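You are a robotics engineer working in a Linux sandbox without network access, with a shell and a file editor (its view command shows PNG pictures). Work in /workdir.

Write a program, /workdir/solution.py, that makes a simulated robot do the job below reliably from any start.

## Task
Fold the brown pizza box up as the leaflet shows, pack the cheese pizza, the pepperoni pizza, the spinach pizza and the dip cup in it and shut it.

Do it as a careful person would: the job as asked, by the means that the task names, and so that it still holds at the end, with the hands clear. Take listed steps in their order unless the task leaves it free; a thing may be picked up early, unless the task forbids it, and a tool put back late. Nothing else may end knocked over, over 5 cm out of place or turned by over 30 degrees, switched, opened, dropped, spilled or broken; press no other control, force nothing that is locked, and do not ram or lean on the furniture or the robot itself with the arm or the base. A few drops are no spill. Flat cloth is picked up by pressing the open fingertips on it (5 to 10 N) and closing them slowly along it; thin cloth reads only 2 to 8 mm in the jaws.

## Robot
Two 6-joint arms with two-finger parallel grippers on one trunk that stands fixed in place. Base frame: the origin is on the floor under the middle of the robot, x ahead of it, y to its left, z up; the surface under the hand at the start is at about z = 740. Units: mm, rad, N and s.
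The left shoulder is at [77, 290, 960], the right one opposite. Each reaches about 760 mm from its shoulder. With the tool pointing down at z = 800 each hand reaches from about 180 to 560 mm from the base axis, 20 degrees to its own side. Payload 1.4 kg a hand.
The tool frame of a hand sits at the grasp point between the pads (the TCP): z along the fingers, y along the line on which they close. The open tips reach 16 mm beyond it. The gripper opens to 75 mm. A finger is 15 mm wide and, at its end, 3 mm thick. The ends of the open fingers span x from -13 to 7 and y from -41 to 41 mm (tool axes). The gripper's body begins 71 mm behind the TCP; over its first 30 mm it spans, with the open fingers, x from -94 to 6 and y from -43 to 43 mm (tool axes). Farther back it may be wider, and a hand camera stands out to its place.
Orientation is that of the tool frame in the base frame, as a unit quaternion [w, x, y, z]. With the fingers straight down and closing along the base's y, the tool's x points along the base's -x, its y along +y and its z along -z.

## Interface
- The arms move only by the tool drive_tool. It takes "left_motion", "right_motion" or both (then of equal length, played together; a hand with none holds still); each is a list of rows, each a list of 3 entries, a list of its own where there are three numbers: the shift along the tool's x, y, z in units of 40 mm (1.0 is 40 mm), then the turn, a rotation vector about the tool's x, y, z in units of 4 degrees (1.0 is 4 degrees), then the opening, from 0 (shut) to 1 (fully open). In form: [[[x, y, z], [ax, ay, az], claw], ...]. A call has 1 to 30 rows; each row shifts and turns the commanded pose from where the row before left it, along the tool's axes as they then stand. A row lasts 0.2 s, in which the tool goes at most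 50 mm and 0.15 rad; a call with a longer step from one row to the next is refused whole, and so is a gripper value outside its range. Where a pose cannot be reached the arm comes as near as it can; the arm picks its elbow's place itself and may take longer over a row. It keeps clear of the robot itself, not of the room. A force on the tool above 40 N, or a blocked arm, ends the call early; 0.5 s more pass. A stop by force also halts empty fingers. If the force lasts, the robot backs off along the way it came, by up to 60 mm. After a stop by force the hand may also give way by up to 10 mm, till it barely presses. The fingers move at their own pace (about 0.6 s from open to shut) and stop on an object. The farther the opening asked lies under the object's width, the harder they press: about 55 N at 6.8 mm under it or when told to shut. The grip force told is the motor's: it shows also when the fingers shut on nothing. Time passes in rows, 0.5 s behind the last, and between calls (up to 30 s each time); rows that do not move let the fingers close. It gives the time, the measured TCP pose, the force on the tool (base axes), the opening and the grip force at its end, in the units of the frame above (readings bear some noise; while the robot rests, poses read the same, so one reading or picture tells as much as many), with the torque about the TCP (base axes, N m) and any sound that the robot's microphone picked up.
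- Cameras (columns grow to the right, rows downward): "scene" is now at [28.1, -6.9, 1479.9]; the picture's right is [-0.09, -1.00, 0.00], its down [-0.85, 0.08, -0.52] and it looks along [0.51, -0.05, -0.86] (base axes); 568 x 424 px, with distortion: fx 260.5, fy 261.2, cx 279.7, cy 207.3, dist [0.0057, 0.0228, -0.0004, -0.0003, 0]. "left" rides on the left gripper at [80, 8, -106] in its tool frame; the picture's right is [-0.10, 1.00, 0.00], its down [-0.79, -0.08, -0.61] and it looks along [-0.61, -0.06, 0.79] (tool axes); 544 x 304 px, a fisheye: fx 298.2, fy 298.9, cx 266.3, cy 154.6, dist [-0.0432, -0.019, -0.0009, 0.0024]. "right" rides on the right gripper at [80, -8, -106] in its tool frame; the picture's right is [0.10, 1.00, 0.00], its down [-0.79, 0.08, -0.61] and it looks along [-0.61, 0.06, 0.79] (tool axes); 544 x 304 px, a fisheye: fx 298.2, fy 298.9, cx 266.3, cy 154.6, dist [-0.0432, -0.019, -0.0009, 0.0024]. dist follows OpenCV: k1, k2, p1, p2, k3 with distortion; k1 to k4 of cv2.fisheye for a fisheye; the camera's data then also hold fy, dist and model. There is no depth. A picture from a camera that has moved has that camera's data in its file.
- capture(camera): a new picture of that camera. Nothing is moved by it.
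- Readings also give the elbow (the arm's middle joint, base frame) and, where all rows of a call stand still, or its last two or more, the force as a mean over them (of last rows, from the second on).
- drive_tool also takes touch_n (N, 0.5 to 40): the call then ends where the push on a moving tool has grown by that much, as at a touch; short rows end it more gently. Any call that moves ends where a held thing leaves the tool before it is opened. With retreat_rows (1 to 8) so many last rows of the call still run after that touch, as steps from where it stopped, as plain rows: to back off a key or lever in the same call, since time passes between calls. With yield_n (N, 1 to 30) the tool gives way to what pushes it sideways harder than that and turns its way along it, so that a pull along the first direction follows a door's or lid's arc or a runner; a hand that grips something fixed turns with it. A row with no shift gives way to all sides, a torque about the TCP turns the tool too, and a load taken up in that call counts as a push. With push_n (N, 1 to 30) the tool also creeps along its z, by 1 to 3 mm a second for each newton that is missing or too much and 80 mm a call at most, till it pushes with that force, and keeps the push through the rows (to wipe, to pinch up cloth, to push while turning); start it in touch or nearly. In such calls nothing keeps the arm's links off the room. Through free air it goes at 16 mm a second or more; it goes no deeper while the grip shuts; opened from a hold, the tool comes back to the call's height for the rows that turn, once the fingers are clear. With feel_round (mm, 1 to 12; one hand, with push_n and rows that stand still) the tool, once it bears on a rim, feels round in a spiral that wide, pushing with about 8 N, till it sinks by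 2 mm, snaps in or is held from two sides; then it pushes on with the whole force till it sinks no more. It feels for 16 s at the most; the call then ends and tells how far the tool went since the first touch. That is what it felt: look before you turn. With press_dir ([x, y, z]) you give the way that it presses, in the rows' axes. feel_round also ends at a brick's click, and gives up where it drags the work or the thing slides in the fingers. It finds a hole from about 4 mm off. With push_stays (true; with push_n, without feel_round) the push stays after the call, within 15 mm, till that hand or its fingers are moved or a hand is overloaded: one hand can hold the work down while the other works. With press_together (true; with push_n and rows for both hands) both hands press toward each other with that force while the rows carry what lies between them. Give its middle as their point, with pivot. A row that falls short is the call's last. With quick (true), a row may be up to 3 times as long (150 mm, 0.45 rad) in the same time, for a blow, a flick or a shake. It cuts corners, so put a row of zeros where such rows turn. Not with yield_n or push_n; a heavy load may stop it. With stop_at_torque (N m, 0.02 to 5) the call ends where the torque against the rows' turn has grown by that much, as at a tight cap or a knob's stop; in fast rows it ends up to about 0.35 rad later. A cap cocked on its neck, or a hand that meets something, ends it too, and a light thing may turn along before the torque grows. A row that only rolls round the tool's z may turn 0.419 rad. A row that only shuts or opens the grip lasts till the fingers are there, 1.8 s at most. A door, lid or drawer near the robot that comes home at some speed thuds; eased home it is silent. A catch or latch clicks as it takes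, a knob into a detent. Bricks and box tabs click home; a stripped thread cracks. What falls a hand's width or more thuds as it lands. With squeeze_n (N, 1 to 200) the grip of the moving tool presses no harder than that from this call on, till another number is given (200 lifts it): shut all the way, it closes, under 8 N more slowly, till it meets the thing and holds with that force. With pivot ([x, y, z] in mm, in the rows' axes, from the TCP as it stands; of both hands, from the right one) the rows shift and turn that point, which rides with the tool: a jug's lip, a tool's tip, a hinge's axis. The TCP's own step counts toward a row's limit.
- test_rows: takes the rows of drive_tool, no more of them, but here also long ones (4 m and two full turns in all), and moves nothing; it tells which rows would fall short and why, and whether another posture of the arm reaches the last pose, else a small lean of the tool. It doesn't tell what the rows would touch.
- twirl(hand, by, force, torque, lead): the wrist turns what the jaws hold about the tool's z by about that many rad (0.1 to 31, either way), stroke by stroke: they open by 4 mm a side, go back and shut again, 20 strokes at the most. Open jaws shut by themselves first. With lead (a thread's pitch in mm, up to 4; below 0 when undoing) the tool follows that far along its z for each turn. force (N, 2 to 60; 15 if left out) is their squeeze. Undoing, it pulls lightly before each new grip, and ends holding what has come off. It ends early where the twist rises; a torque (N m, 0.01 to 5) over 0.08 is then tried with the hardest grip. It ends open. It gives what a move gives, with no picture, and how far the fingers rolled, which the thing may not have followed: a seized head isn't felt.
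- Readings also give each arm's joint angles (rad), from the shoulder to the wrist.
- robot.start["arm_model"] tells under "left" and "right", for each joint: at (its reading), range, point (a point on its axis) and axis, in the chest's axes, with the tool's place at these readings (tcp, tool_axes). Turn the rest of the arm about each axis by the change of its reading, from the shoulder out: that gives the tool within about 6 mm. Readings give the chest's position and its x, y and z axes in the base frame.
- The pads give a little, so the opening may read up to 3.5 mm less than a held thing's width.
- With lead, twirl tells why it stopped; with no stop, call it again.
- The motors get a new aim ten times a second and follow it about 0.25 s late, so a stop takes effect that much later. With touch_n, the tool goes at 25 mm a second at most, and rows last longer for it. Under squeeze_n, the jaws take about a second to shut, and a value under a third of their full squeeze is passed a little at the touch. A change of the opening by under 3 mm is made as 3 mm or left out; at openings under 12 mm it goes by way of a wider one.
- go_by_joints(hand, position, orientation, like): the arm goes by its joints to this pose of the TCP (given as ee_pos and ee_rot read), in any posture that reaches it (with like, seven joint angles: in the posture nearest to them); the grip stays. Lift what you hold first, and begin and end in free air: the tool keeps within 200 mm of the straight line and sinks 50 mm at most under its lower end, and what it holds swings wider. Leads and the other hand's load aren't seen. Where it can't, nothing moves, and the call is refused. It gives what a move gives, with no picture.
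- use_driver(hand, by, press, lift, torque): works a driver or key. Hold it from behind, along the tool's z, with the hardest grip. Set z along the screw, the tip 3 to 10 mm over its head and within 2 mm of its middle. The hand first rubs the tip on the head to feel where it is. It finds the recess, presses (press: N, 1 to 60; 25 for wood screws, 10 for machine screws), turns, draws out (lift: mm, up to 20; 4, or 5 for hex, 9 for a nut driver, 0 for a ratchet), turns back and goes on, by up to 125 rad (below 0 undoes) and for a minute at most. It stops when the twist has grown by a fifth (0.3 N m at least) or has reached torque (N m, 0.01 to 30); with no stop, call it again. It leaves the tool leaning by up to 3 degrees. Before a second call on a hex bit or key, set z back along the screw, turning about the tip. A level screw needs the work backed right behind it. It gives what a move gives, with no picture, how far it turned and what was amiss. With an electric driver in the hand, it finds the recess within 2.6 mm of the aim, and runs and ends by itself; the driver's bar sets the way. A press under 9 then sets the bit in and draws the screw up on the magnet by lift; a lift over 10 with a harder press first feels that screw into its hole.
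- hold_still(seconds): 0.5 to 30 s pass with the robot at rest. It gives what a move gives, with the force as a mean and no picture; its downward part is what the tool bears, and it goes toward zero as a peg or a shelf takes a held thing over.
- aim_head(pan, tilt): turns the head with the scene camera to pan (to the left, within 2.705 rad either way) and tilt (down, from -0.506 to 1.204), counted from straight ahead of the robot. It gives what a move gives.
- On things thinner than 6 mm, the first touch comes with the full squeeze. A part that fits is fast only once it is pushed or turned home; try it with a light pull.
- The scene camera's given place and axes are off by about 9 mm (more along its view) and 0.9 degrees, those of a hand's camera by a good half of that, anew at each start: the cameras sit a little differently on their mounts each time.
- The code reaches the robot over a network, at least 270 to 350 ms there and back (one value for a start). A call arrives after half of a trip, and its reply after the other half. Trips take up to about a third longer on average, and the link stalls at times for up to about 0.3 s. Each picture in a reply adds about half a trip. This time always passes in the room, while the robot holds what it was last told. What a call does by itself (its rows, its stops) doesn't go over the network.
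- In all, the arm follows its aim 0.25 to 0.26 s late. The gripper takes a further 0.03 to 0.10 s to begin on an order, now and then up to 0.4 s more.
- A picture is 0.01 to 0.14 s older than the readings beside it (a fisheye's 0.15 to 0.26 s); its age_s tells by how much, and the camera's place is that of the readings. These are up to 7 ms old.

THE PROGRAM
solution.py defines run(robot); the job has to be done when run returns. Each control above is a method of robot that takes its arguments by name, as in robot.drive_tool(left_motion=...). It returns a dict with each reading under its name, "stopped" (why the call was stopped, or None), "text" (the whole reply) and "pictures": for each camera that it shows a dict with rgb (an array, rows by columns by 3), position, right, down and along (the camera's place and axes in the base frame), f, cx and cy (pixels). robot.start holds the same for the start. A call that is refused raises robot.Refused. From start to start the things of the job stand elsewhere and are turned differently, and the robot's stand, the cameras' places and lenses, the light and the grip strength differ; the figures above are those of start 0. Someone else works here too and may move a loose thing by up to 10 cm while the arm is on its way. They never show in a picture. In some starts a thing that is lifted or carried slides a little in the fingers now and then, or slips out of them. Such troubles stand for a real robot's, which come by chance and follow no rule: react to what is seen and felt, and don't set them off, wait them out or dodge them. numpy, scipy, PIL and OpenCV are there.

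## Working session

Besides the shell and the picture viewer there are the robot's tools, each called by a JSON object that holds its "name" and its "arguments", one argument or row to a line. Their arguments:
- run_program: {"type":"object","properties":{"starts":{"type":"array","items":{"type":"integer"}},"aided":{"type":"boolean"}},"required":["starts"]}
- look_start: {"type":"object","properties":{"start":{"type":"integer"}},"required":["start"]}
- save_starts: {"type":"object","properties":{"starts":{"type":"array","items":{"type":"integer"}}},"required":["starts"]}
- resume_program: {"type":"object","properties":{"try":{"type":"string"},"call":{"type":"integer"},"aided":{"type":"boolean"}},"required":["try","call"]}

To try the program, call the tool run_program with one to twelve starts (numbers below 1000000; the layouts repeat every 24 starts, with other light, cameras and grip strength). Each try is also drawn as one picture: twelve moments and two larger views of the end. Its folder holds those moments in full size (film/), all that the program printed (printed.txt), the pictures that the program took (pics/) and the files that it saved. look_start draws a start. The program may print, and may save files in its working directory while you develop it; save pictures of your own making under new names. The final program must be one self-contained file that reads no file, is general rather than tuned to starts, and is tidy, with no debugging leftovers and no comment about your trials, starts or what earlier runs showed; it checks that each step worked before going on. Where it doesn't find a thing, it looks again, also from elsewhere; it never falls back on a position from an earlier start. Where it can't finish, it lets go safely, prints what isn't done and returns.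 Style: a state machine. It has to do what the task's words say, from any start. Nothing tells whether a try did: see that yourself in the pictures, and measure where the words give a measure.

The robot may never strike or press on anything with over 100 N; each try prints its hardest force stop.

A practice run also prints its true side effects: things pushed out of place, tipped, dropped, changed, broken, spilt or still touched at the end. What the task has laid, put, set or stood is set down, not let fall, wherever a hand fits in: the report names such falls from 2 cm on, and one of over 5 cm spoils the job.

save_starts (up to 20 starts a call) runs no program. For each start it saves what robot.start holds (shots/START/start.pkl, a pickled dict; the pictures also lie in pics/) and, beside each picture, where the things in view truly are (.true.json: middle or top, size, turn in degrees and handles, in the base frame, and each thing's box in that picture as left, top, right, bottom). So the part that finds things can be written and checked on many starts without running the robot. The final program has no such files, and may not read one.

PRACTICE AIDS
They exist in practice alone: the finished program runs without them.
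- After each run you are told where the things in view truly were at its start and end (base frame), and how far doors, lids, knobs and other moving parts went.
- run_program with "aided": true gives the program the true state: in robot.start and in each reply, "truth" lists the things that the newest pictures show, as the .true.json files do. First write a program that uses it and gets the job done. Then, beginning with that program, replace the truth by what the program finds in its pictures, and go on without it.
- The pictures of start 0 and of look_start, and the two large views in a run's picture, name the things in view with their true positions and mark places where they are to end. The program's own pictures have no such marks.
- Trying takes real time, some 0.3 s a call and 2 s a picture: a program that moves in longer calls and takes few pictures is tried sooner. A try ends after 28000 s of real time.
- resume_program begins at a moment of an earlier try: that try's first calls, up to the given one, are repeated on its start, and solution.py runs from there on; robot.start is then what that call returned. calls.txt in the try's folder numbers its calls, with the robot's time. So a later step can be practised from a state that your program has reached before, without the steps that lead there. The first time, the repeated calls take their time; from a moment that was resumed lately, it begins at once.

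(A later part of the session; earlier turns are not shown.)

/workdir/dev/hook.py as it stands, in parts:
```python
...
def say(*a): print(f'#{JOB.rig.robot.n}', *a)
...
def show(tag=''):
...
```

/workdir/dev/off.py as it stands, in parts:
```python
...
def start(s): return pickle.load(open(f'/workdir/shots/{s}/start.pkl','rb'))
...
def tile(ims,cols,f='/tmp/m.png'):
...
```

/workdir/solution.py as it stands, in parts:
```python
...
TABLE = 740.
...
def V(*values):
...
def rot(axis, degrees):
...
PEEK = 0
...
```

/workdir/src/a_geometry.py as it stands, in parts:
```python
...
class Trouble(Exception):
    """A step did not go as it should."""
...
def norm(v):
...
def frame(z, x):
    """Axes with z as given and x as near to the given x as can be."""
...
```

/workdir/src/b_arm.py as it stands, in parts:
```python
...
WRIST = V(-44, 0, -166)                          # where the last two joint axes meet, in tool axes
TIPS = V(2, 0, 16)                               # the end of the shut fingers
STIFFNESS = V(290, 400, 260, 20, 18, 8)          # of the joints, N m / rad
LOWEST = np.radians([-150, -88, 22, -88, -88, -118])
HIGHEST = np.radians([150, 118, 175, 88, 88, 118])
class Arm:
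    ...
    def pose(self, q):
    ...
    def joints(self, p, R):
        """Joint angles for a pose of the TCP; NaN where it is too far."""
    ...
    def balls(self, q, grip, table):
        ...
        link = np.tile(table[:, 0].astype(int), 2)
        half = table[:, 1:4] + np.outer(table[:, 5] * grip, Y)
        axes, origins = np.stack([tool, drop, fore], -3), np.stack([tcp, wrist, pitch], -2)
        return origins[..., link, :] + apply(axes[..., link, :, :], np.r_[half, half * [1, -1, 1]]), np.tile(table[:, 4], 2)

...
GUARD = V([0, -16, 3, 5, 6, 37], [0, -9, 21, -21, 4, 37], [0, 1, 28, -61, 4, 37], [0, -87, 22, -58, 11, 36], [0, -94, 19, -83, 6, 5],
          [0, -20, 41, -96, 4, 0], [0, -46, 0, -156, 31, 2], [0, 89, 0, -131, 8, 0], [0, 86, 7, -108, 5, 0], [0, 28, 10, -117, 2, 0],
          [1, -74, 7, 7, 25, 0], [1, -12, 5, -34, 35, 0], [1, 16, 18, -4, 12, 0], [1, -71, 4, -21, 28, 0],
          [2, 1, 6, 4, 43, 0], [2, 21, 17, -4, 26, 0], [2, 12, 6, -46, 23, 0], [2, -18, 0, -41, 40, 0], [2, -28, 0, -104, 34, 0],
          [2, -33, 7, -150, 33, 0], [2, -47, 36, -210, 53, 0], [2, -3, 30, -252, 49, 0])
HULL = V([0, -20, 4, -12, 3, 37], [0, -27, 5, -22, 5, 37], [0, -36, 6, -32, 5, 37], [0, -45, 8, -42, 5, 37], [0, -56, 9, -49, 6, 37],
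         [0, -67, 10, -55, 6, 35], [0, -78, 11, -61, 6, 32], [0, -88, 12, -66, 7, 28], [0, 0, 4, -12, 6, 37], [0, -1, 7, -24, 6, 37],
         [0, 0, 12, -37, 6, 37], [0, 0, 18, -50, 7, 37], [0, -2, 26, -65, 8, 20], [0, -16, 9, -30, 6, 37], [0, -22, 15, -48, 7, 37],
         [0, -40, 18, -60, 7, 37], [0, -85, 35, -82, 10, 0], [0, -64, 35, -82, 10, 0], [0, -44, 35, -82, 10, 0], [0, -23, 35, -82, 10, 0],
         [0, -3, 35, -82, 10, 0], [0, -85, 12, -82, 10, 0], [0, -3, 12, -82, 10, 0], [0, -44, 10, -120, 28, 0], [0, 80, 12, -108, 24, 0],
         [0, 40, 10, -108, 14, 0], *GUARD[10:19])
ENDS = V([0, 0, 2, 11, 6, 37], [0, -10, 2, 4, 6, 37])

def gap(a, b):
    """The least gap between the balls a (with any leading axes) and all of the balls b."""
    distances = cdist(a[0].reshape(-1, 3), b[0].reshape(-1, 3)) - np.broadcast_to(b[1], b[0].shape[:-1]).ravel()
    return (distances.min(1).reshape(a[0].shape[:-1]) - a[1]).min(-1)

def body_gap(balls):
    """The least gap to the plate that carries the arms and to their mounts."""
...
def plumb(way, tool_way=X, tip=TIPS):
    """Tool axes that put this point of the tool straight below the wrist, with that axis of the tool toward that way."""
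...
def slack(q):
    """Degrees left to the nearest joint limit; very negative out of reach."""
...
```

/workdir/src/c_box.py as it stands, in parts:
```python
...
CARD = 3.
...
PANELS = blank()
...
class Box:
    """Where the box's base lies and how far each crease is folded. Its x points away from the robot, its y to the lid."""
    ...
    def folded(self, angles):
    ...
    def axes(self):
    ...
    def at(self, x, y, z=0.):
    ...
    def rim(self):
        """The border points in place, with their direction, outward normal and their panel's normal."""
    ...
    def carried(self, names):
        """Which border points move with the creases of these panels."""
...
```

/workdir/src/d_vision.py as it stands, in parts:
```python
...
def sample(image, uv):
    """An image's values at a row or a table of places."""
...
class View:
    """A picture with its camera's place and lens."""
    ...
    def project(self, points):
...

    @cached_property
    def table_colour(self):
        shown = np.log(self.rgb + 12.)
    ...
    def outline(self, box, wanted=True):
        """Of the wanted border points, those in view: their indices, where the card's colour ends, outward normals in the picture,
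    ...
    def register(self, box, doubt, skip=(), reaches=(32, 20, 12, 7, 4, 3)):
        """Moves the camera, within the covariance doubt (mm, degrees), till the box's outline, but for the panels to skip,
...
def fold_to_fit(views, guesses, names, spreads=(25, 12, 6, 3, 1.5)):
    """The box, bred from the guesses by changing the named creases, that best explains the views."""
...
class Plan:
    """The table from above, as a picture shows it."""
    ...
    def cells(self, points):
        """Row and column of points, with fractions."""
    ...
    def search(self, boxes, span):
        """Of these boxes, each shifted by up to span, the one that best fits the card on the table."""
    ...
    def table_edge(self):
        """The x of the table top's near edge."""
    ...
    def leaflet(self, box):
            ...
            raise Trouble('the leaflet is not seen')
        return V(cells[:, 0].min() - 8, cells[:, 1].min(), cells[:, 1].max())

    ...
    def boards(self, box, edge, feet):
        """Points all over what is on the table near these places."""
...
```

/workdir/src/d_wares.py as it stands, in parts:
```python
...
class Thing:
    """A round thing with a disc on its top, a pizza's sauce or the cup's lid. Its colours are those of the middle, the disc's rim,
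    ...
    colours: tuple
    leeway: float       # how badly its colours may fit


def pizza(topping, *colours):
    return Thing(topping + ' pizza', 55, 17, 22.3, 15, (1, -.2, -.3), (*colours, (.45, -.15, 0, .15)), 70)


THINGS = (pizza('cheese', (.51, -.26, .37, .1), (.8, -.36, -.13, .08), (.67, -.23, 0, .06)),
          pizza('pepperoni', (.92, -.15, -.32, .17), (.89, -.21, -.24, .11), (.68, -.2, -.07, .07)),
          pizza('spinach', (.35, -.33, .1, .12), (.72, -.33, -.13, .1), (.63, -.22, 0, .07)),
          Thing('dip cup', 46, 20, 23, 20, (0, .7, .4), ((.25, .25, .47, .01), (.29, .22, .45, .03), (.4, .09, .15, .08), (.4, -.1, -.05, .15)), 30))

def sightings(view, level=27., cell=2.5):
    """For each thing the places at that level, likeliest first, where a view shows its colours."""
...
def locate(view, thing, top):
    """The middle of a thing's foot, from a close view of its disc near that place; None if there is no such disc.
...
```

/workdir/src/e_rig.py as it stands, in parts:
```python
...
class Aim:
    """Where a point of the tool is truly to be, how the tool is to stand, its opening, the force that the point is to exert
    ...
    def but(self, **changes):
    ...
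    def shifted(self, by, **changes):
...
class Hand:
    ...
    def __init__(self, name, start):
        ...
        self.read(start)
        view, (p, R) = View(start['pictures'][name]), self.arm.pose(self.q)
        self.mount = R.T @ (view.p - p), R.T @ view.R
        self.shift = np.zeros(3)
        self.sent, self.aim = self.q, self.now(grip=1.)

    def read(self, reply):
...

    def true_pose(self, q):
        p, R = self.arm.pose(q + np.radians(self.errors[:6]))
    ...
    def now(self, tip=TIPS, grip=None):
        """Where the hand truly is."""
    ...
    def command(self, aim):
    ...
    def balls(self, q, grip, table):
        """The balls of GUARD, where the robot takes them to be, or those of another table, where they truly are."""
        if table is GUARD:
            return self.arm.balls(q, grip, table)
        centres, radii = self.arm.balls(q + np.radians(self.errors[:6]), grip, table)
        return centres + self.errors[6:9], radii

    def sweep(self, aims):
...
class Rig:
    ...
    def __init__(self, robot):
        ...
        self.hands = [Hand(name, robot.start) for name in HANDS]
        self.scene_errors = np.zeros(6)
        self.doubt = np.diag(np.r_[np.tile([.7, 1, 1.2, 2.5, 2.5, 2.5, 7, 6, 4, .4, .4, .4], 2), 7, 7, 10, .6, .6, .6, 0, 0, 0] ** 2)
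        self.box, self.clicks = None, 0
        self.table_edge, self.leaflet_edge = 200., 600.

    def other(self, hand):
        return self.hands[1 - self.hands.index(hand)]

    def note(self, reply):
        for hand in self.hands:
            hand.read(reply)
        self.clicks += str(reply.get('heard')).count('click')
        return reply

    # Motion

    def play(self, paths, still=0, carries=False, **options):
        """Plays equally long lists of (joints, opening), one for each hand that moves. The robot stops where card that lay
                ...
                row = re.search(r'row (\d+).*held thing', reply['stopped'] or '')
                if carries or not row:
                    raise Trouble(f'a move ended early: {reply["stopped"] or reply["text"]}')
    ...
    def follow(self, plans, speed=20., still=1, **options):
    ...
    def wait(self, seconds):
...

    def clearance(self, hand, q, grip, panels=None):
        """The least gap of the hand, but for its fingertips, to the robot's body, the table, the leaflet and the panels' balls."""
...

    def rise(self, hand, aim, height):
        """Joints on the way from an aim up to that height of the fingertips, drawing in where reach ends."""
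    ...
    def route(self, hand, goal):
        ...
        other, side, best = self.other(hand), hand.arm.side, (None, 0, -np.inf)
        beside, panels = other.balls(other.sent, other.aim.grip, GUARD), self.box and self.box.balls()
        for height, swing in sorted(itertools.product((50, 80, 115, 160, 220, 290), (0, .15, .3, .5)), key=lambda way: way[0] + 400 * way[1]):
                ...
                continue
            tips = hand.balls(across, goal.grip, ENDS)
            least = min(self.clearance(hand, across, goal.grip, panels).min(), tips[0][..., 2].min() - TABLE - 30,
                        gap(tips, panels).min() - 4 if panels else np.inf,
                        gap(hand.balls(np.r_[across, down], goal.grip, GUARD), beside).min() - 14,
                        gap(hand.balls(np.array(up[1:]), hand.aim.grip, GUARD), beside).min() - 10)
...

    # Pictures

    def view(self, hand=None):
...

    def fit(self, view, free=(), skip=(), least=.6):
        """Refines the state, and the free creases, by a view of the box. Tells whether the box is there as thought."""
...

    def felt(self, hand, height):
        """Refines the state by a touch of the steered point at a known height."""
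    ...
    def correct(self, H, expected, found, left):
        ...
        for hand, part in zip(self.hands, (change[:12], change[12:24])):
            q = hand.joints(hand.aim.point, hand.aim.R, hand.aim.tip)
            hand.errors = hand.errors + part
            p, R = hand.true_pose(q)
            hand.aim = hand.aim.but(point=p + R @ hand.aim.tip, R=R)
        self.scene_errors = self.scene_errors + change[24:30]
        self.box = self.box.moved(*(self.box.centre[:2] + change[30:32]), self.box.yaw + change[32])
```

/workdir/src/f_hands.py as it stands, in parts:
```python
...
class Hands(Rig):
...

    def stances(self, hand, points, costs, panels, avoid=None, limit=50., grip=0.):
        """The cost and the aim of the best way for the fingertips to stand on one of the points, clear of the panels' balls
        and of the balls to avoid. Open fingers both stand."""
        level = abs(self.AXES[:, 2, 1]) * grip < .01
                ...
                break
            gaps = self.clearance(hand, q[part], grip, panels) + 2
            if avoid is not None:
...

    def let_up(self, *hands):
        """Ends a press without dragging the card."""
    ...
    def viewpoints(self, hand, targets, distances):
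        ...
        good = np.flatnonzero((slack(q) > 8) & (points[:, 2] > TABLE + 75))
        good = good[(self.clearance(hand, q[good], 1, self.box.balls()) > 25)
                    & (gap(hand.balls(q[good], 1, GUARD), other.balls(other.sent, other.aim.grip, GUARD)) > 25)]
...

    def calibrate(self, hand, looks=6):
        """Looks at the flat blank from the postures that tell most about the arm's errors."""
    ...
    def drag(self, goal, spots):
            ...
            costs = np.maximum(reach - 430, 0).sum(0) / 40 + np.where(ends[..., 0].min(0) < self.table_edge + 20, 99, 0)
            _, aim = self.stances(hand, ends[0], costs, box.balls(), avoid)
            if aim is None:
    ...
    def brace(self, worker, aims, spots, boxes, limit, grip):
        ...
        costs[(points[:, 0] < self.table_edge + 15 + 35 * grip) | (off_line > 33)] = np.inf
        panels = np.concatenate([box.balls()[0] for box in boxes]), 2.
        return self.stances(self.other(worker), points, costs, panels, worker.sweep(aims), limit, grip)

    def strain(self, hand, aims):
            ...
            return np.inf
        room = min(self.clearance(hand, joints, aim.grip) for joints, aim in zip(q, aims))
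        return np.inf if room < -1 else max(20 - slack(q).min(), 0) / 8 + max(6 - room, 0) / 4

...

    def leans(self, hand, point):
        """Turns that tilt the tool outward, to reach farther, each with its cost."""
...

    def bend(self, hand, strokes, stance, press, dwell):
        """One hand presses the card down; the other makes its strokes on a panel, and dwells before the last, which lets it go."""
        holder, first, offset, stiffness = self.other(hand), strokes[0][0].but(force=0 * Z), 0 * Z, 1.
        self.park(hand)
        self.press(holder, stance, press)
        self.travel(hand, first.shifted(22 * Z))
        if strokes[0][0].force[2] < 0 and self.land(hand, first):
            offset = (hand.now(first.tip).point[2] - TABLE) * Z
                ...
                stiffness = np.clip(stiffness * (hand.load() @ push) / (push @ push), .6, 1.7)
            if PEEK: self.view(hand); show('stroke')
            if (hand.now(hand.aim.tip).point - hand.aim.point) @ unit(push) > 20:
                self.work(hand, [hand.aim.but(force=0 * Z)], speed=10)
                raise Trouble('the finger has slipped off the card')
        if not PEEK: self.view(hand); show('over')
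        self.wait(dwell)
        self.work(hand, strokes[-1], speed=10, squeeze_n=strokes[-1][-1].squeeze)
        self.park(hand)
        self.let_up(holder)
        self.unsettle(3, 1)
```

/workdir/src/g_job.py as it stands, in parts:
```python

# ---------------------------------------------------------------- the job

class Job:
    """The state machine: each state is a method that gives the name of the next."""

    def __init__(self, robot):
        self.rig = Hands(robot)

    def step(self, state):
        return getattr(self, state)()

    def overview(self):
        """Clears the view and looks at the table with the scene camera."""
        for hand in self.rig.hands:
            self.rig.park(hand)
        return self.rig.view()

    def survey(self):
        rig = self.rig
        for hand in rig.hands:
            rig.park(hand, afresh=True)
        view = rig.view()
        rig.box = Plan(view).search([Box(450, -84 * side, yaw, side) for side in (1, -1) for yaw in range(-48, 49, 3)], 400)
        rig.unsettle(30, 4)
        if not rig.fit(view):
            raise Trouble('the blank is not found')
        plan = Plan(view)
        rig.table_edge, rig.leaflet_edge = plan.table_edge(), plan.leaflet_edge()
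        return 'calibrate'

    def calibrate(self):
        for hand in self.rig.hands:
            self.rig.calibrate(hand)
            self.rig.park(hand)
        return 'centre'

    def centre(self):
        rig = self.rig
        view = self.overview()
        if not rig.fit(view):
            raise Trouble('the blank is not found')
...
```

```bash
cd /workdir; cat > dev/ed.py <<'E'
def sub(f,a,b,n=1):
    s=open(f).read(); assert a in s,(f,a); open(f,'w').write(s.replace(a,b,n))
def cut(f,a,b,new):
    s=open(f).read(); i=s.index(a); j=s.index(b,i) if b else len(s); open(f,'w').write(s[:i]+new+s[j:])
A,B,C,D,W,E,F,G=(f'/workdir/src/{n}.py' for n in 'a_geometry b_arm c_box d_vision d_wares e_rig f_hands g_job'.split())
E
python3 - <<'E'
exec(open('/workdir/dev/ed.py').read())
sub(D,'''        return V(cells[:, 0].min() - 8, cells[:, 1].min(), cells[:, 1].max())''','''        foot = cells[cells[:, 0] < cells[:, 0].min() + 130]
        return V(foot[:, 0].min() - 8, foot[:, 1].min(), foot[:, 1].max())''')
sub(W,'''def pizza(topping, *colours):
    return Thing(topping + ' pizza', 55, 17, 22.3, 15, (1, -.2, -.3), (*colours, (.45, -.15, 0, .15)), 70)''','''def pizza(topping, leeway, *colours):
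    return Thing(topping + ' pizza', 55, 17, 22.3, 15, (1, -.2, -.3), (*colours, (.45, -.15, 0, .15)), leeway)''')
sub(W,"'cheese', ","'cheese', 60, "); sub(W,"'pepperoni', ","'pepperoni', 60, "); sub(W,"'spinach', ","'spinach', 30, "); sub(W,"(.4, -.1, -.05, .15)), 30))","(.4, -.1, -.05, .15)), 22))")
sub(W,'''    leeway: float       # how badly its colours may fit
''','''    leeway: float       # how badly its colours may fit

    def balls(self, middle):
        """Balls all round its side, for any leading axes of its middle."""
        return middle[..., None, :] + CIRCLE[::6] * (self.width - self.height) / 2, np.full(8, self.height / 2 + 1)
''')
# arm
sub(B,'''def gap(a, b):''','''def joined(*parts):
    """Several sets of balls as one."""
    return np.concatenate([centres for centres, _ in parts], -2), np.concatenate([np.broadcast_to(radii, centres.shape[-2]) for centres, radii in parts])


def gap(a, b):''')
sub(B,"    return (distances.min(1).reshape","    return (distances.min(1, initial=999).reshape")
sub(B,"TIPS = V(2, 0, 16)                               # the end of the shut fingers\n","TIPS = V(2, 0, 16)                               # the end of the shut fingers\nPADS = V(1, 0, 10)                               # the middle of what they hold\n")
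# rig
sub(E,'''        view, (p, R) = View(start['pictures'][name]), self.arm.pose(self.q)
        self.mount = R.T @ (view.p - p), R.T @ view.R
        self.shift = np.zeros(3)
''','''        self.lens, (p, R) = View(start['pictures'][name]), self.arm.pose(self.q)
        self.mount = R.T @ (self.lens.p - p), R.T @ self.lens.R
        self.shift, self.cargo = np.zeros(3), None
''')
sub(E,'''        if table is GUARD:
            return self.arm.balls(q, grip, table)
        centres, radii = self.arm.balls(q + np.radians(self.errors[:6]), grip, table)
        return centres + self.errors[6:9], radii
''','''        grip = self.cargo.width / 75 if self.cargo else grip
        if table is GUARD:
            return self.arm.balls(q, grip, table)
        centres, radii = self.arm.balls(q + np.radians(self.errors[:6]), grip, table)
        return centres + self.errors[6:9], radii

    def ends(self, q, grip):
        """The balls of the fingertips and of what they hold."""
        p, R = self.true_pose(q)
        return joined(self.balls(q, grip, ENDS), *[self.cargo.balls(p + R @ PADS)] if self.cargo else [])
''')
cut(E,"        self.scene_errors = np.zeros(6)","    def other(self","""        self.box, self.clicks = None, 0
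        self.table_edge, self.leaflet = 200., V(600, -330, 330)
        self.boards, self.feet = np.zeros((0, 3)), {}
        self.forget()

    def forget(self):
        \"\"\"Starts the filter anew.\"\"\"
        self.doubt = np.diag(np.r_[np.tile([.7, 1, 1.2, 2.5, 2.5, 2.5, 7, 6, 4, .4, .4, .4], 2), 9, 9, 10, .8, .8, .8, 0, 0, 0] ** 2)
        self.scene_errors = np.zeros(6)
        for hand in self.hands:
            hand.revise(np.zeros(12))

""")
sub(E,'''    def true_pose(self, q):''','''    def revise(self, errors):
        """Takes on new errors; the aim is then where the same command truly leads."""
        q = self.joints(self.aim.point, self.aim.R, self.aim.tip)
        self.errors = errors
        p, R = self.true_pose(q)
        self.aim = self.aim.but(point=p + R @ self.aim.tip, R=R)

    def true_pose(self, q):''')
cut(E,"            q = hand.joints(hand.aim.point, hand.aim.R, hand.aim.tip)\n            hand.errors = hand.errors + part","        self.scene_errors = self.scene_errors + change","            hand.revise(hand.errors + part)\n")
sub(E,"def play(self, paths, still=0, carries=False, **options):","def play(self, paths, still=0, **options):")
sub(E,"                if carries or not row:","                if not row or any(hand.cargo for hand in paths):")
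cut(E,"    def clearance(self","    def rise(self",'''    def obstacles(self, *boxes):
        """Balls all over the box, as it stands or in each of these states, the boards and the things to be packed."""
        things = [thing.balls(foot + Z * thing.height / 2) for thing, foot in self.feet.items()]
        return joined((self.boards + Z * BOARD / 3, BOARD * 2 / 3), *things, *(box.balls() for box in boxes or [self.box] if box))

    def clearance(self, hand, q, grip, obstacles):
        """The least gap of the hand, but for its fingertips, to the robot's body, the table, the leaflet and the obstacles."""
        centres, radii = hull = hand.balls(q, grip, HULL)
        (x, y, height), (edge, right, left) = np.moveaxis(centres - TABLE * Z, -1, 0), self.leaflet
        leaflet = np.max([edge + .2 * height - x, height - 300, right - y, y - left], 0)
        gaps = np.minimum(body_gap(hand.arm.balls(q, grip, GUARD[:19])) - 8, (np.minimum(height, leaflet) - radii).min(-1))
        return np.where(slack(q) > 1, np.minimum(gaps, gap(hull, obstacles)), -999)

''')
sub(E,"beside, panels = other.balls(other.sent, other.aim.grip, GUARD), self.box and self.box.balls()","beside, obstacles = other.balls(other.sent, other.aim.grip, GUARD), self.obstacles()")
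sub(E,'''            tips = hand.balls(across, goal.grip, ENDS)
            least = min(self.clearance(hand, across, goal.grip, panels).min(), tips[0][..., 2].min() - TABLE - 30,
                        gap(tips, panels).min() - 4 if panels else np.inf,
''','''            tips = hand.ends(across, goal.grip)
            least = min(self.clearance(hand, across, goal.grip, obstacles).min(), tips[0][..., 2].min() - TABLE - 30, gap(tips, obstacles).min() - 4,
''')
cut(E,"    def fit(self, view","    def felt(self",'''    def fit(self, view, skip=(), least=.6):
        """Refines the state by a view of the box, but for the panels to skip. Tells whether the box is there as thought."""
        H = view.depends.copy()
        H[:3, 30:] = -np.c_[X, Y, np.radians(np.cross(Z, view.p - self.box.centre))]
        H[5, 32] = -1
        expected, box, place = H @ self.doubt @ H.T + view.noise, self.box, (view.p, view.R)
        far = 2.5 * view.f[0] * (np.sqrt(expected[0, 0] + expected[1, 1]) / (view.p[2] - TABLE) + np.radians(np.sqrt(expected[5, 5])) / 2)
        share, move, left = view.register(box, expected, skip, [r for r in (48, 32, 20, 12, 7, 4, 3) if r <= max(far, 7)])
        view.share = share
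        if share < least:
            view.p, view.R = place
            return False
        self.correct(H, expected, move, left)
        turn = rot(Z, self.box.yaw - box.yaw)
        view.p, view.R = self.box.centre + turn @ (view.p - box.centre), turn @ view.R
        return True

''')
sub(E,'''    # Pictures
''','''    def withdraw(self):
        """Ends whatever the hands were doing: they let go, draw back along their fingers and park."""
        for hand in sorted(self.hands, key=lambda hand: -hand.aim.force[2]):
            free = hand.now(grip=max(hand.aim.grip, min(hand.width / 75 + .2, 1)))
            ways = [free.shifted(way * 35) for way in (-free.R[:, 2], Z, 0 * Z)]
            hand.cargo = None
            for _ in range(3):
                try:
                    self.move(hand, free, free, next(aim for aim in ways if not slack(hand.command(aim)) < -5), speed=8)
                    self.park(hand, afresh=True)
                    break
                except (Trouble, self.robot.Refused):
                    free = hand.now()
                    ways = [free.shifted(Z * up) for up in (70, 30, 0)]

    # Pictures
''')
# hands
sub(F,"def stances(self, hand, points, costs, panels, avoid=None","def stances(self, hand, points, costs, obstacles, avoid=None")
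sub(F,"clear of the panels' balls\n        and of the balls to avoid.","clear of the obstacles\n        and of the other arm's balls to avoid.")
sub(F,"self.clearance(hand, q[part], grip, panels) + 2","self.clearance(hand, q[part], grip, obstacles) + 2")
sub(F,"self.clearance(hand, q[good], 1, self.box.balls())","self.clearance(hand, q[good], 1, self.obstacles())")
sub(F,"self.stances(hand, ends[0], costs, box.balls(), avoid)","self.stances(hand, ends[0], costs, self.obstacles(), avoid)")
sub(F,'''        panels = np.concatenate([box.balls()[0] for box in boxes]), 2.
        return self.stances(self.other(worker), points, costs, panels, worker''','''        return self.stances(self.other(worker), points, costs, self.obstacles(*boxes), worker''')
sub(F,'''        room = min(self.clearance(hand, joints, aim.grip) for joints, aim in zip(q, aims))
''','''        grips, loose = np.array([aim.grip for aim in aims]), self.obstacles(None)
        room = min(self.clearance(hand, q, grips, loose).min(), gap(hand.ends(q, grips), loose).min() - 3)
''')
sub(B,"half = table[:, 1:4] + np.outer(table[:, 5] * grip, Y)","half = table[:, 1:4] + np.multiply.outer(grip, table[:, 5])[..., None] * Y")
sub(B,"np.r_[half, half * [1, -1, 1]]","np.concatenate([half, half * [1, -1, 1]], -2)")
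cut(F,"    def leans(self","    def bend(self","")
sub(F,'''    def calibrate(self, hand, looks=6):''','''    def vantage(self, names):
        """The hand and the aim from which the edges best show how these creases stand."""
        box, options = self.box, []
        wanted = box.CUT & box.carried(names[:1])
        motions = np.array([box.folded({name: box.angles[name] + 1}).rim[0] - box.rim[0] for name in names])
        for hand in self.hands:
            for aim in self.viewpoints(hand, [box.rim[0][wanted].mean(0)], (250,))[0]:
                view = hand.lens
                view.p, view.R = aim.point + aim.R @ (hand.mount[0] - TIPS), aim.R @ hand.mount[1]
                index, point, across, backed = view.outline(box, wanted)
                shifts = ((view.project(point + motions[:, index]) - view.project(point)) * across).sum(-1) * np.where(backed, .7, 1)
                options.append((np.linalg.slogdet(shifts @ shifts.T + np.eye(len(names)))[1] / len(names) - abs(hand.command(aim) - hand.q).max() / 5, hand, aim))
        for _, hand, aim in sorted(options, key=lambda option: -option[0])[:20]:
            if self.route(hand, aim)[2] > 5:
                return hand, aim
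        raise Trouble('no hand can get a view of the box')

    def calibrate(self, hand, looks=6):''')
sub(F,'''        self.press(holder, stance, press)
''','''        self.press(holder, stance, press)
        self.expect_box()
''')
sub(F,'''    def let_up(self, *hands):''','''    def expect_box(self):
        """Makes sure that nobody has moved the box since it was last looked at."""
        view = self.view()
        self.unsettle(1, .3)
        if self.whereabouts(view, [self.box]) is not None:
            raise Trouble('the box is not where it was')

    def whereabouts(self, view, guesses):
        """The box's rough place if a view shows it away from where it is thought to be, else None."""
        box = Plan(view).search([guess.moved(*guess.centre[:2], guess.yaw + turn) for guess in guesses for turn in range(-36, 37, 3)], 130)
        say('whereabouts', (box.centre - self.box.centre)[:2], box.yaw - self.box.yaw)
        return box if norm(box.centre - self.box.centre) > 12 or abs(box.yaw - self.box.yaw) > 5 else None

    def let_up(self, *hands):''')
sub(F,'''            if PEEK: self.view(hand); show('stroke')
''','''            peek(hand, 'stroke')
''')
sub(F,'''        if not PEEK: self.view(hand); show('over')
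''','''        peek(hand, 'over', 0)
''')
sub(F,"        holder, first, offset, stiffness = self.other(hand), strokes[0][0].but(force=0 * Z), 0 * Z, 1.\n        self.park(hand)\n","        holder, first, offset, stiffness = self.other(hand), strokes[0][0].but(force=0 * Z), 0 * Z, 1.\n        self.park(hand)\n        self.unsettle(3, 1)\n")
sub(F,"        self.let_up(holder)\n        self.unsettle(3, 1)\n","        self.let_up(holder)\n")
open('/workdir/src/f_pack.py','w').write('''

class Packer(Hands):
    """Also carries the things into the box and shuts it."""
    SQUEEZE = 3.2

    def side_grips(self, hand, middles, tilt, grip, obstacles):
        """The cost and the aim of the best way to hold something at one of these middles by its sides, with the tool tilted so."""
        turns = np.arange(-105, 106, 15)
        headings = np.degrees(np.arctan2(*(middles - hand.arm.base).T[1::-1]))[:, None] + turns
        R = rot(Z, headings) @ rot(Y, -tilt) @ frame(-Z, -X)
        q, gaps = hand.joints(middles[:, None], R, PADS), []
        for up in (0, 35, 70):
            above = hand.joints(middles[:, None] + up * Z, R, PADS)
            gaps.append(self.clearance(hand, np.nan_to_num(above), grip, obstacles))
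        gaps = np.min(gaps, 0)
        costs = np.where((gaps > 1) & (slack(q) > 2), np.maximum(16 - gaps, 0) / 3 + np.maximum(15 - slack(q), 0) / 6 + (turns / 70) ** 2, np.inf)
        return [(row.min(), Aim(middle, axes[row.argmin()], grip, PADS)) for row, middle, axes in zip(costs, middles, R)]

    def plan_transfer(self, thing, foot, tilts=(0, 12, 22, 30, 36, 42, 47, 51, 54)):
        """The best hand with its aims for taking a thing up and for setting it down in a free corner of the box."""
        obstacles, best = self.obstacles(), (np.inf,)
        spots = [self.box.at(x, y, CARD) for x in (-38, 38) for y in (-36, 40)]
        spots = np.array([spot for spot in spots if all(norm(spot - other) > 58 for other in self.feet.values())]).reshape(-1, 3)
        for hand, tilt in itertools.product(self.hands, tilts):
            (cost, pick), = self.side_grips(hand, foot[None] + 10.5 * Z, tilt, 1., obstacles)
            if cost < np.inf:
                for more, place in self.side_grips(hand, spots + 12.5 * Z, tilt, (thing.width + 9) / 75, obstacles):
                    more += 3 * ((place.point - self.box.centre)[1] * hand.arm.side < 0)
                    best = min(best, (cost + more + (tilt / 25) ** 2, hand, pick, place, tilt), key=lambda option: option[0])
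        if best[0] == np.inf:
            raise OutOfReach(f'the {thing.name} cannot be taken into the box')
        say('transfer', thing.name, round(best[0], 1), best[1].name, best[4], (best[3].point - self.box.centre) @ self.box.axes, best[2].R[:, 0].round(2), best[3].R[:, 0].round(2))
        return best[1:4]

    def approach(self, thing, foot):
        """Brings a hand before the thing and finds it with that hand's camera. Gives the plan for it."""
        for _ in range(3):
            hand, pick, _ = self.plan_transfer(thing, foot)
            self.park(self.other(hand))
            view = self.look_from(hand, pick.shifted(-70 * pick.R[:, 2] + 10 * Z))
            tops = sightings(view, foot[2] - TABLE + thing.level)[thing]
            seen = next((seen for top in tops[:3] if (seen := locate(view, thing, top)) is not None), None)
            if seen is None:
                break
            foot, moved = seen, norm(seen - foot)
            say('seen', thing.name, foot, 'moved', moved, truly(thing))
            pick = pick.but(point=foot + 10.5 * Z)
            if moved < 30 and slack(hand.command(pick)) > 1:
                return hand, pick, self.plan_place(hand, thing, pick)
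        raise Trouble(f'the {thing.name} is not found')

    def take(self, hand, thing, pick):
        """Shuts the fingers gently on the thing and lifts it."""
        self.move(hand, pick.shifted(-35 * pick.R[:, 2] + 2 * Z), speed=15, still=2)
        self.settle(hand, pick)
        for _ in range(4):
            width = hand.width
            self.move(hand, hand.aim.but(grip=0.), still=3, squeeze_n=self.SQUEEZE)
            if width - hand.width < 1 or abs(hand.width - thing.width + 1) < 2:
                break
        say('width', hand.width)
        if not -6 < hand.width - thing.width < 3:
            raise Trouble(f'the fingers have missed the {thing.name}')
        hand.cargo = thing

    def settle(self, hand, aim):
        """Goes to an aim, and makes up for what the arm falls short by."""
        self.move(hand, aim.shifted(4 * Z), speed=7, still=2)
        lag = aim.point + 4 * Z - hand.now(aim.tip).point
        self.move(hand, aim.shifted(np.clip(lag, -5, 5) * [.6, .6, 1]), speed=3, still=2)

    def set_down(self, hand, place):
        """Lowers the thing till it all but stands, lets it go and rises."""
        self.settle(hand, place.but(grip=0.))
        hand.cargo = None
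        self.move(hand, hand.aim.but(grip=place.grip), still=4)
        self.move(hand, hand.aim.shifted(55 * Z), speed=10)

    def transfer(self, thing, foot):
        self.feet.pop(thing, None)
        hand, pick, place = self.approach(thing, foot)
        self.take(hand, thing, pick)
        try:
            self.move(hand, hand.aim.shifted(20 * Z), speed=6)
            self.travel(hand, place.shifted(25 * Z, grip=0.))
        except Trouble:
            if hand.width > thing.width - 6:
                self.travel(hand, pick.shifted(25 * Z, grip=0.))
                self.set_down(hand, pick)
            raise
        if hand.width < thing.width - 6:
            raise Trouble(f'the {thing.name} has slipped out of the fingers')
        self.set_down(hand, place)
''')
E
```

```text
(no output)
```

```bash
cd /workdir; python3 - <<'E'
exec(open('/workdir/dev/ed.py').read())
P='/workdir/src/f_pack.py'
sub(P,"hand, pick, _ = self.plan_transfer","hand, pick, place = self.plan_transfer")
sub(P,"return hand, pick, self.plan_place(hand, thing, pick)","return hand, pick, place")
sub(P,"raise OutOfReach(","raise Trouble(")
sub(P,"self.move(hand, hand.aim.shifted(55 * Z), speed=10)","self.move(hand, hand.aim.shifted(55 * Z), speed=10, squeeze_n=25)")
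open(P,'a').write('''        self.feet[thing] = place.point - 12.5 * Z

    def shut(self):
        """One hand lowers the lid. The other keeps the box from sliding, then pushes the flap in and holds it there."""
        pusher, guide = self.hands[::self.box.lid_side]
        lid = Lid(self.box)
        style = min(itertools.product((1, -1), (0, -12, 12)), key=lambda style: self.strain(pusher, [lid.lower(*style, a) for a in (lid.slope, 110, 170)]))
        aims = [lid.lower(*style, slope) for slope in np.linspace(lid.slope, 165, 23)]
        stop = lid.guide(197, 36, 0, 20)

        def slope():
            return lid.slope_at(pusher.now(pusher.aim.tip).point)

        def together(guided, held):
            self.follow({guide: guided, pusher: [held.but(force=held.force[2] * Z - aim.force) for aim in guided]}, speed=4, still=2, squeeze_n=25)

        self.travel(guide, lid.guide(220, 36, 0, 20))
        self.travel(pusher, aims[0].shifted(130 * lid.out))
        self.expect_box()
        self.unsettle(5, 1.5)
        self.follow({pusher: [aims[0].shifted(15 * lid.out)], guide: [stop]})
        self.follow({pusher: aims, guide: [stop.but(force=-aim.force * [1, 1, 0]) for aim in aims]}, speed=8, still=2)
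        for _ in range(4):
            say('slope', slope())
            if slope() < 163.5:
                self.move(pusher, pusher.aim.shifted(-(165.5 - slope()) * .8 * Z), speed=3, still=2)
        self.move(guide, lid.guide(212, 36, 0, 20), lid.guide(218, 62), speed=6, still=2)
        peek(guide, 'beside', 0)
        together([lid.guide(204, 62), lid.guide(192, 62, 3), lid.guide(179, 62, 6)], pusher.aim)
        peek(guide, 'tuck', 0); say('slope', slope())
        ramp, down = lid.guide(180, 53, 6), lid.lower(*style, 173)
        down = down.but(force=down.force - 5 * Z)
        together([ramp], down)
        peek(guide, 'down', 0); say('slope', slope())
        for _ in range(4):
            if slope() < 175:
                together([ramp.but(grip=.2)] * 3 + [ramp] * 3, down)
                peek(guide, 'rub', 0); say('slope', slope())
        inside = slope() > 173 and (guide.now(ramp.tip).point - ramp.point) @ lid.out > -9
        together([ramp.shifted(4 * Z, force=0 * Z), ramp.shifted(4 * Z - 25 * lid.out, force=0 * Z)], down)
        peek(guide, 'free', 0); say('slope', slope(), inside)
        if inside:
            top = lid.guide(166, 50.5)
            self.move(guide, guide.aim.shifted(40 * Z), top.shifted(40 * Z), speed=12)
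            self.move(guide, top.shifted(8 * Z, force=-2 * Z), top.but(force=-4 * Z), speed=5, still=2)
            peek(guide, 'press', 0)
            self.wait(10)
        back = [lid.lower(*style, a).but(force=0 * Z) for a in ((170, 160) if inside else (160, 140, 120, 100, 75))]
        self.move(pusher, *back, back[-1].shifted(60 * lid.out + 30 * Z), speed=8)
        self.let_up(guide)
''')
open(G,'w').write('''

# ---------------------------------------------------------------- the job

FRONT = ('front wall', 'wall top', 'inner wall')
LID = ('back wall', 'lid')

# The folds in their order: the state that makes one, its creases, and the least that they must add up to.
FOLDS = (('side', ('far side',), 76), ('side', ('near side',), 76), ('ear', ('far front ear',), 62), ('ear', ('near front ear',), 62),
         ('raise_front', FRONT, 80), ('roll_front', FRONT, 245), ('ear', ('far back ear',), 66), ('ear', ('near back ear',), 66),
         ('wing', ('far wing',), 88), ('wing', ('near wing',), 88), ('flap', ('flap',), 46), ('raise_lid', LID, 35))


class Job:
    """The state machine: each state is a method that gives the name of the next. Every step that touches the box is followed
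    by 'inspect', which measures what it did, and by 'choose', which repeats it or goes on."""
    MOST_TRIES, MOST_TROUBLES = 6, 14

    def __init__(self, robot):
        self.rig = Packer(robot)
        self.tries, self.troubles, self.calibrated = Counter(), 0, False
        self.creases, self.outcomes, self.bent = (), [{}], {}
        self.place, self.thing, self.undone = None, None, 'the box is not folded'

    def step(self, state):
        try:
            return getattr(self, state)()
        except (Trouble, self.rig.robot.Refused) as trouble:
            print(f'{state}: {trouble}')
            self.troubles += 1
            self.rig.withdraw()
            return 'give_up' if self.troubles > self.MOST_TROUBLES else 'inspect' if self.calibrated else 'survey'

    def give_up(self):
        print('Not finished:', self.undone)

    # Looking

    def overview(self, guesses, span):
        """Clears the view and finds the box, in one of these states, with the scene camera; if need be from other sides."""
        rig = self.rig
        for hand in rig.hands:
            rig.park(hand)
        for pan in (None, .3, -.3):
            if pan is not None:
                rig.note(rig.robot.aim_head(pan=pan, tilt=1.))
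            view = rig.view()
            found = rig.whereabouts(view, guesses, span)
            if found:
                rig.box = found
                rig.unsettle(span / 13, 3)
            placed = [guess.moved(*rig.box.centre[:2], rig.box.yaw) for guess in guesses if guess.lid_side == rig.box.lid_side]
            free = list(self.outcomes[-1])
            rig.box = fold_to_fit([view], placed, free, (20, 10, 5)) if free else placed[0]
            seen = rig.fit(view, skip=free)
            if pan is not None:
                rig.note(rig.robot.aim_head(pan=0., tilt=1.))
            if seen:
                return view, placed
        raise Trouble('the box is not found')

    def survey(self):
        rig = self.rig
        rig.box = None
        rig.forget()
        for hand in rig.hands:
            rig.park(hand, afresh=True)
        view, _ = self.overview([Box(450, -84 * side, 0, side) for side in (1, -1)], 400)
        plan = Plan(view)
        rig.table_edge, rig.leaflet = plan.table_edge(), plan.leaflet(rig.box)
        return 'calibrate'

    def calibrate(self):
        rig = self.rig
        before = rig.view()
        for hand in rig.hands:
            rig.calibrate(hand)
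            rig.park(hand)
        after = rig.view()
        moves = [view.register(rig.box, np.diag(np.repeat([30., 2], 3) ** 2)) for view in (before, after)]
        self.calibrated = True
        return 'inspect'

    def inspect(self):
        """Finds the box and the things, and measures the creases that the last step has worked on."""
        rig = self.rig
        view, guesses = self.overview([rig.box.folded(outcome) for outcome in self.outcomes], 130)
        self.note_table(view)
        free = list(self.outcomes[-1])
        if free:
            close = rig.look_from(*rig.vantage(self.creases))
            rig.fit(close, skip=free)
            guesses = [guess.moved(*rig.box.centre[:2], rig.box.yaw) for guess in (rig.box, *guesses)]
            rig.box = fold_to_fit([close, view], guesses, free)
            measured(self, free)
        self.outcomes = [{}]
        return 'choose'

    def note_table(self, view):
        """Notes where the things and their boards are, and the best place for the box."""
        rig, plan = self.rig, Plan(view)
        rig.table_edge, rig.leaflet = plan.table_edge(), plan.leaflet(rig.box)
        rig.feet = rig.things_in(view)
        rig.boards = plan.boards(rig.box, rig.table_edge, [foot for foot in rig.feet.values() if not rig.box.holds(foot)])
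        box, room = rig.box, plan.room(rig.box, rig.table_edge)
        creased = box.angles['flap'] > 40
        least = max(rig.table_edge + 102, 395) if creased else 395
        outline = np.unique(((box.rim[0] - box.centre) @ box.axes * [.1, .1, 0]).round(), axis=0) * 10

        def cost(goal):
            way = [box.moved(*(box.centre + (goal.centre - box.centre) * share)[:2], box.yaw + (goal.yaw - box.yaw) * share) for share in (.33, .67, 1)]
            gaps = [sample(room, plan.cells(step.centre + outline @ step.axes.T)[:, ::-1]).min() for step in way]
            ahead = goal.centre[0] - least
            edge = 3 * max(-ahead, 0) * (least > 395) if creased else 6 * max(23 - abs(goal.centre[0] - rig.table_edge - 133), 0) * (box.angles['near side'] < 40)
            return abs(ahead) + edge + abs(goal.centre[1] + 84 * box.lid_side) / 2 + 5 * abs(goal.yaw) + 4 * max(45 - gaps[-1], 0) + 20 * max(10 - min(gaps), 0)

        goal = min((box.moved(least + x, y, 0) for x in range(-30, 31, 5) for y in range(-200, 201, 6)), key=cost)
        say('place', goal.centre, round(cost(goal)), round(cost(box)), rig.table_edge, rig.leaflet, {t.name[:4]: f.round().tolist() for t, f in rig.feet.items()})
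        self.place = goal if cost(box) > cost(goal) + (35 if box.angles['far side'] < 40 else 55) else None

    def choose(self):
        """Picks the first step that is not done yet."""
        box = self.rig.box
        folds = [(state, creases) for state, creases, least in FOLDS if sum(box.angles[name] for name in creases) < least]
        loose = [thing for thing in THINGS if not (thing in self.rig.feet and box.holds(self.rig.feet[thing]))]
        if box.is_shut():
            return None
        if folds:
            state, self.creases = folds[0]
            what, self.undone = self.creases[0], f'the {self.creases[0]} is not folded, nothing is packed and the box is not shut'
            if self.place and self.tries['shift', what] < 3:
                state = 'shift'
            elif state == 'ear' and 'back' in what and self.rig.clicks < 2 and self.tries['seat', what] < 2:
                state = 'seat'
        elif loose:
            state, self.thing, what = 'pack', loose[0], loose[0].name
            self.undone = f'not packed: {", ".join(thing.name for thing in loose)}; the box is not shut'
        else:
            state, what, self.creases, self.undone = 'shut', 'lid', LID, 'the box is not shut'
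        self.tries[state, what] += 1
        return state if self.tries[state, what] <= self.MOST_TRIES else 'give_up'

    # Folding

    def expect(self, *outcomes):
        """Notes how the creases may stand after the next step; the last outcome names all that may change."""
        self.outcomes = [{name: self.rig.box.angles[name] for name in outcomes[-1]}, *outcomes]

    def overbend(self, name, rest, most):
        """How far to bend a crease so that it springs back to that rest. What an earlier try fell short by is added."""
        angle, now = rest / .65 + 11, self.rig.box.angles[name]
        if name in self.bent and now > .7 * rest:
            angle = max(self.bent[name] + (rest - now) / .65, angle)
        self.bent[name] = min(angle, most)
        return self.bent[name]

    def shift(self):
        rows = ((-70, -40) if self.rig.box.angles['front wall'] < 20 else (-45, -20, 5), (230, 260))
        self.rig.drag(self.place, [[(x, y) for x in range(-70, 71, 20) for y in ys] for ys in rows])
        return 'inspect'

    def raise_panel(self, name, edges, spots, angle):
        """Takes a panel up at one of these points of its edge and bends it over, while the other hand presses on one of the spots."""
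        rig = self.rig
        creases = [Crease(rig.box, name, V(*edge, 0)) for edge in edges]
        options = [(abs(lean) / 12, hand, crease.scoop(sign, lean, angle, crease.at(0, crease.width + 10)[0] < rig.table_edge))
                   for hand in rig.hands for crease in creases for lean in (0, -14, 14) for sign in (1, -1)]
        rig.bend(*rig.team(options, spots, [rig.box.folded({name: a}) for a in (45, 90, angle)]), press=28, dwell=12)
        return 'inspect'

    def side(self):
        name, = self.creases
        sign, ears = PANELS[name][2][0], {name.replace('side', ear): -12 for ear in ('front ear', 'back ear')}
        self.expect({name: 40, **ears}, {name: 83, **ears})
        return self.raise_panel(name, [(140 * sign, y) for y in (-60, -30, 0, 30, 60)],
                                [(x * sign, y) for x in range(-35, 26, 15) for y in range(-80, 81, 20)], self.overbend(name, 83, 160))

    def ear(self):
        rig, (name,) = self.rig, self.creases
        toward, angle = PANELS[name][2][1], self.overbend(name, 88, 165)
        crease = Crease(rig.box, name, V(138 * np.sign(PANELS[name][3][0, 0]), 127 * toward, 0))
        options = [((lean / 20) ** 2, hand, crease.roll(sign, lean, angle, 88)) for hand in rig.hands
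                   for lean in (0, -12, 12, -24, 24) for sign in (1, -1)]
        spots = [(x, y) for x in range(-40, 41, 20) for y in ((0, 20, 40, 60, 80) if toward < 0 else (-50, -30, 200, 230, 260, 290))]
        self.expect({name: 45}, {name: 88})
        rig.bend(*rig.team(options, spots, [rig.box.folded({name: a}) for a in (90, angle)], grip=.8), press=16, dwell=12)
        return 'inspect'

    def work_front(self, strokes, rows, press, dwell):
        rig = self.rig
        options = [(abs(lean) / 12 + abs(x) / 25, hand, strokes(Front(rig.box, x), sign, lean))
                   for hand in rig.hands for x in (0, -15, 15) for lean in (0, -14, 14) for sign in (1, -1)]
        boxes = [rig.box.folded(dict(zip(FRONT, (90, a, a)))) for a in (30, 50)]
        rig.bend(*rig.team(options, [(x, y) for x in range(-40, 41, 20) for y in rows], boxes, grip=.8), press, dwell)
        return 'inspect'

    def raise_front(self):
        self.expect(*(dict(zip(FRONT, angles)) for angles in ((22, 15, 0), (52, 47, 2))))
        return self.work_front(Front.scoop, range(-10, 61, 14), 18, 10)

    def roll_front(self):
        self.rig.clicks = 0
        self.expect(*(dict(zip(FRONT, angles)) for angles in ((55, 55, 35), (88, 75, 60), (90, 83, 96))))
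        return self.work_front(Front.tuck, (60, 80, 120, 160), 20, 1)

    def seat(self):
        """Presses the inner wall right down, so that its tabs click home."""
        rig = self.rig
        aims = [(hand, Aim(rig.box.at(0, -91, 52), plumb(way * rig.box.axes[:, 1]), .8)) for hand in rig.hands for way in (1, -1)]
        hand, aim = min(aims, key=lambda pair: rig.strain(pair[0], pair[1:]) + norm(pair[1].point - pair[0].arm.base) / 100)
        rig.press(hand, aim, 32)
        rig.let_up(hand)
        return 'inspect'

    def wing(self):
        name, = self.creases
        sign = PANELS[name][2][0]
        self.expect({name: 45}, {name: 96})
        return self.raise_panel(name, [(127.7 * sign, y) for y in (215, 240, 265, 290)],
                                [(x * sign, y) for x in range(-35, 26, 15) for y in range(170, 311, 20)], self.overbend(name, 95, 172))

    def flap(self):
        self.expect({'flap': 28}, {'flap': 60})
        return self.raise_panel('flap', [(x, 367) for x in (-30, 0, 30)],
                                [(x, y) for x in range(-40, 41, 20) for y in range(195, 271, 15)], self.overbend('flap', 54, 125))

    def raise_lid(self):
        rig = self.rig
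        options = [(abs(lean) / 12, hand, Lid(rig.box).lift(sign, lean)) for hand in rig.hands for lean in (0, -14, 14) for sign in (1, -1)]
        boxes = [rig.box.folded(dict(zip(LID, angles))) for angles in ((45, 30), (90, 28))]
        self.expect(*(dict(zip(LID, angles)) for angles in ((14, 8), (42, 11))))
        rig.bend(*rig.team(options, [(x, y) for x in (-20, 0, 20) for y in (-20, -10, 0)], boxes, grip=.8), press=15, dwell=5)
        return 'inspect'

    # Packing and shutting

    def pack(self):
        rig = self.rig
        rig.transfer(self.thing, rig.feet[self.thing] if self.thing in rig.feet else rig.seek(self.thing))
        return 'inspect'

    def shut(self):
        rig, rest = self.rig, self.rig.box.angles['flap']
        self.expect(*(dict(zip((*LID, 'flap'), angles)) for angles in ((48, 38, rest), (88, 76, rest), (90, 90, 88))))
        rig.shut()
        rig.box = rig.box.folded(self.outcomes[1])
        return 'inspect'


def run(robot):
    job, state = Job(robot), 'survey'
    while state:
        state = job.step(state)
''')
sub(C,'''    @cached_property
    def frames(self):''','''    def holds(self, point):
        return (abs((point - self.centre) @ self.axes)[:2] < 72).all()

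    def is_shut(self):
        return self.angles['back wall'] + self.angles['lid'] > 175 and self.angles['flap'] > 72

    @cached_property
    def frames(self):''')
cut(F,"    def expect_box(self):","    def let_up(self",'''    def expect_box(self):
        """Makes sure that nobody has moved the box since it was last looked at."""
        if self.whereabouts(self.view(), [self.box], 130):
            raise Trouble('the box is not where it was')

    def whereabouts(self, view, guesses, span):
        """The box's rough place if a view shows it away from where it is thought to be, else None."""
        box = Plan(view).search([guess.moved(*guess.centre[:2], guess.yaw + turn) for guess in guesses for turn in range(-48, 49, 3)], span)
        if self.box: say('whereabouts', (box.centre - self.box.centre)[:2], box.yaw - self.box.yaw)
        return box if not self.box or norm(box.centre - self.box.centre) > 12 or abs(box.yaw - self.box.yaw) > 5 else None

''')
sub(P,'''    def side_grips(self''','''    def things_in(self, view):
        """The foot of each thing that a view shows on the table, on a board or in the box."""
        feet, (edge, right, left) = {}, self.leaflet
        for thing, tops in sightings(view).items():
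            for top in tops[::-1]:
                if top[0] > self.table_edge - 60 and not (top[0] > edge and right < top[1] < left):
                    ground = TABLE + (CARD if self.box.holds(top) else BOARD)
                    feet[thing] = view.p + (top - view.p) * (ground + thing.level - view.p[2]) / (top[2] - view.p[2]) - thing.level * Z
        return feet

    def seek(self, thing):
        """Looks for a thing with the hands' cameras, in the box and all over the table."""
        spots = [(hand, V(x, y * hand.arm.side, TABLE)) for x, y in ((420, 90), (400, 420), (620, 420), (500, 620), (560, 200)) for hand in self.hands]
        for hand, spot in spots:
            self.park(self.other(hand))
            aims = sorted(self.viewpoints(hand, [spot], (330,))[0], key=lambda aim: (aim.R @ hand.mount[1])[2, 2])
            aim = next((aim for aim in aims[:12] if self.route(hand, aim)[2] > 5), None)
            feet = self.things_in(self.look_from(hand, aim)) if aim else {}
            if thing in feet:
                return feet[thing]
        raise Trouble(f'the {thing.name} is not found')

    def side_grips(self''')
E
```

```text
(no output)
```

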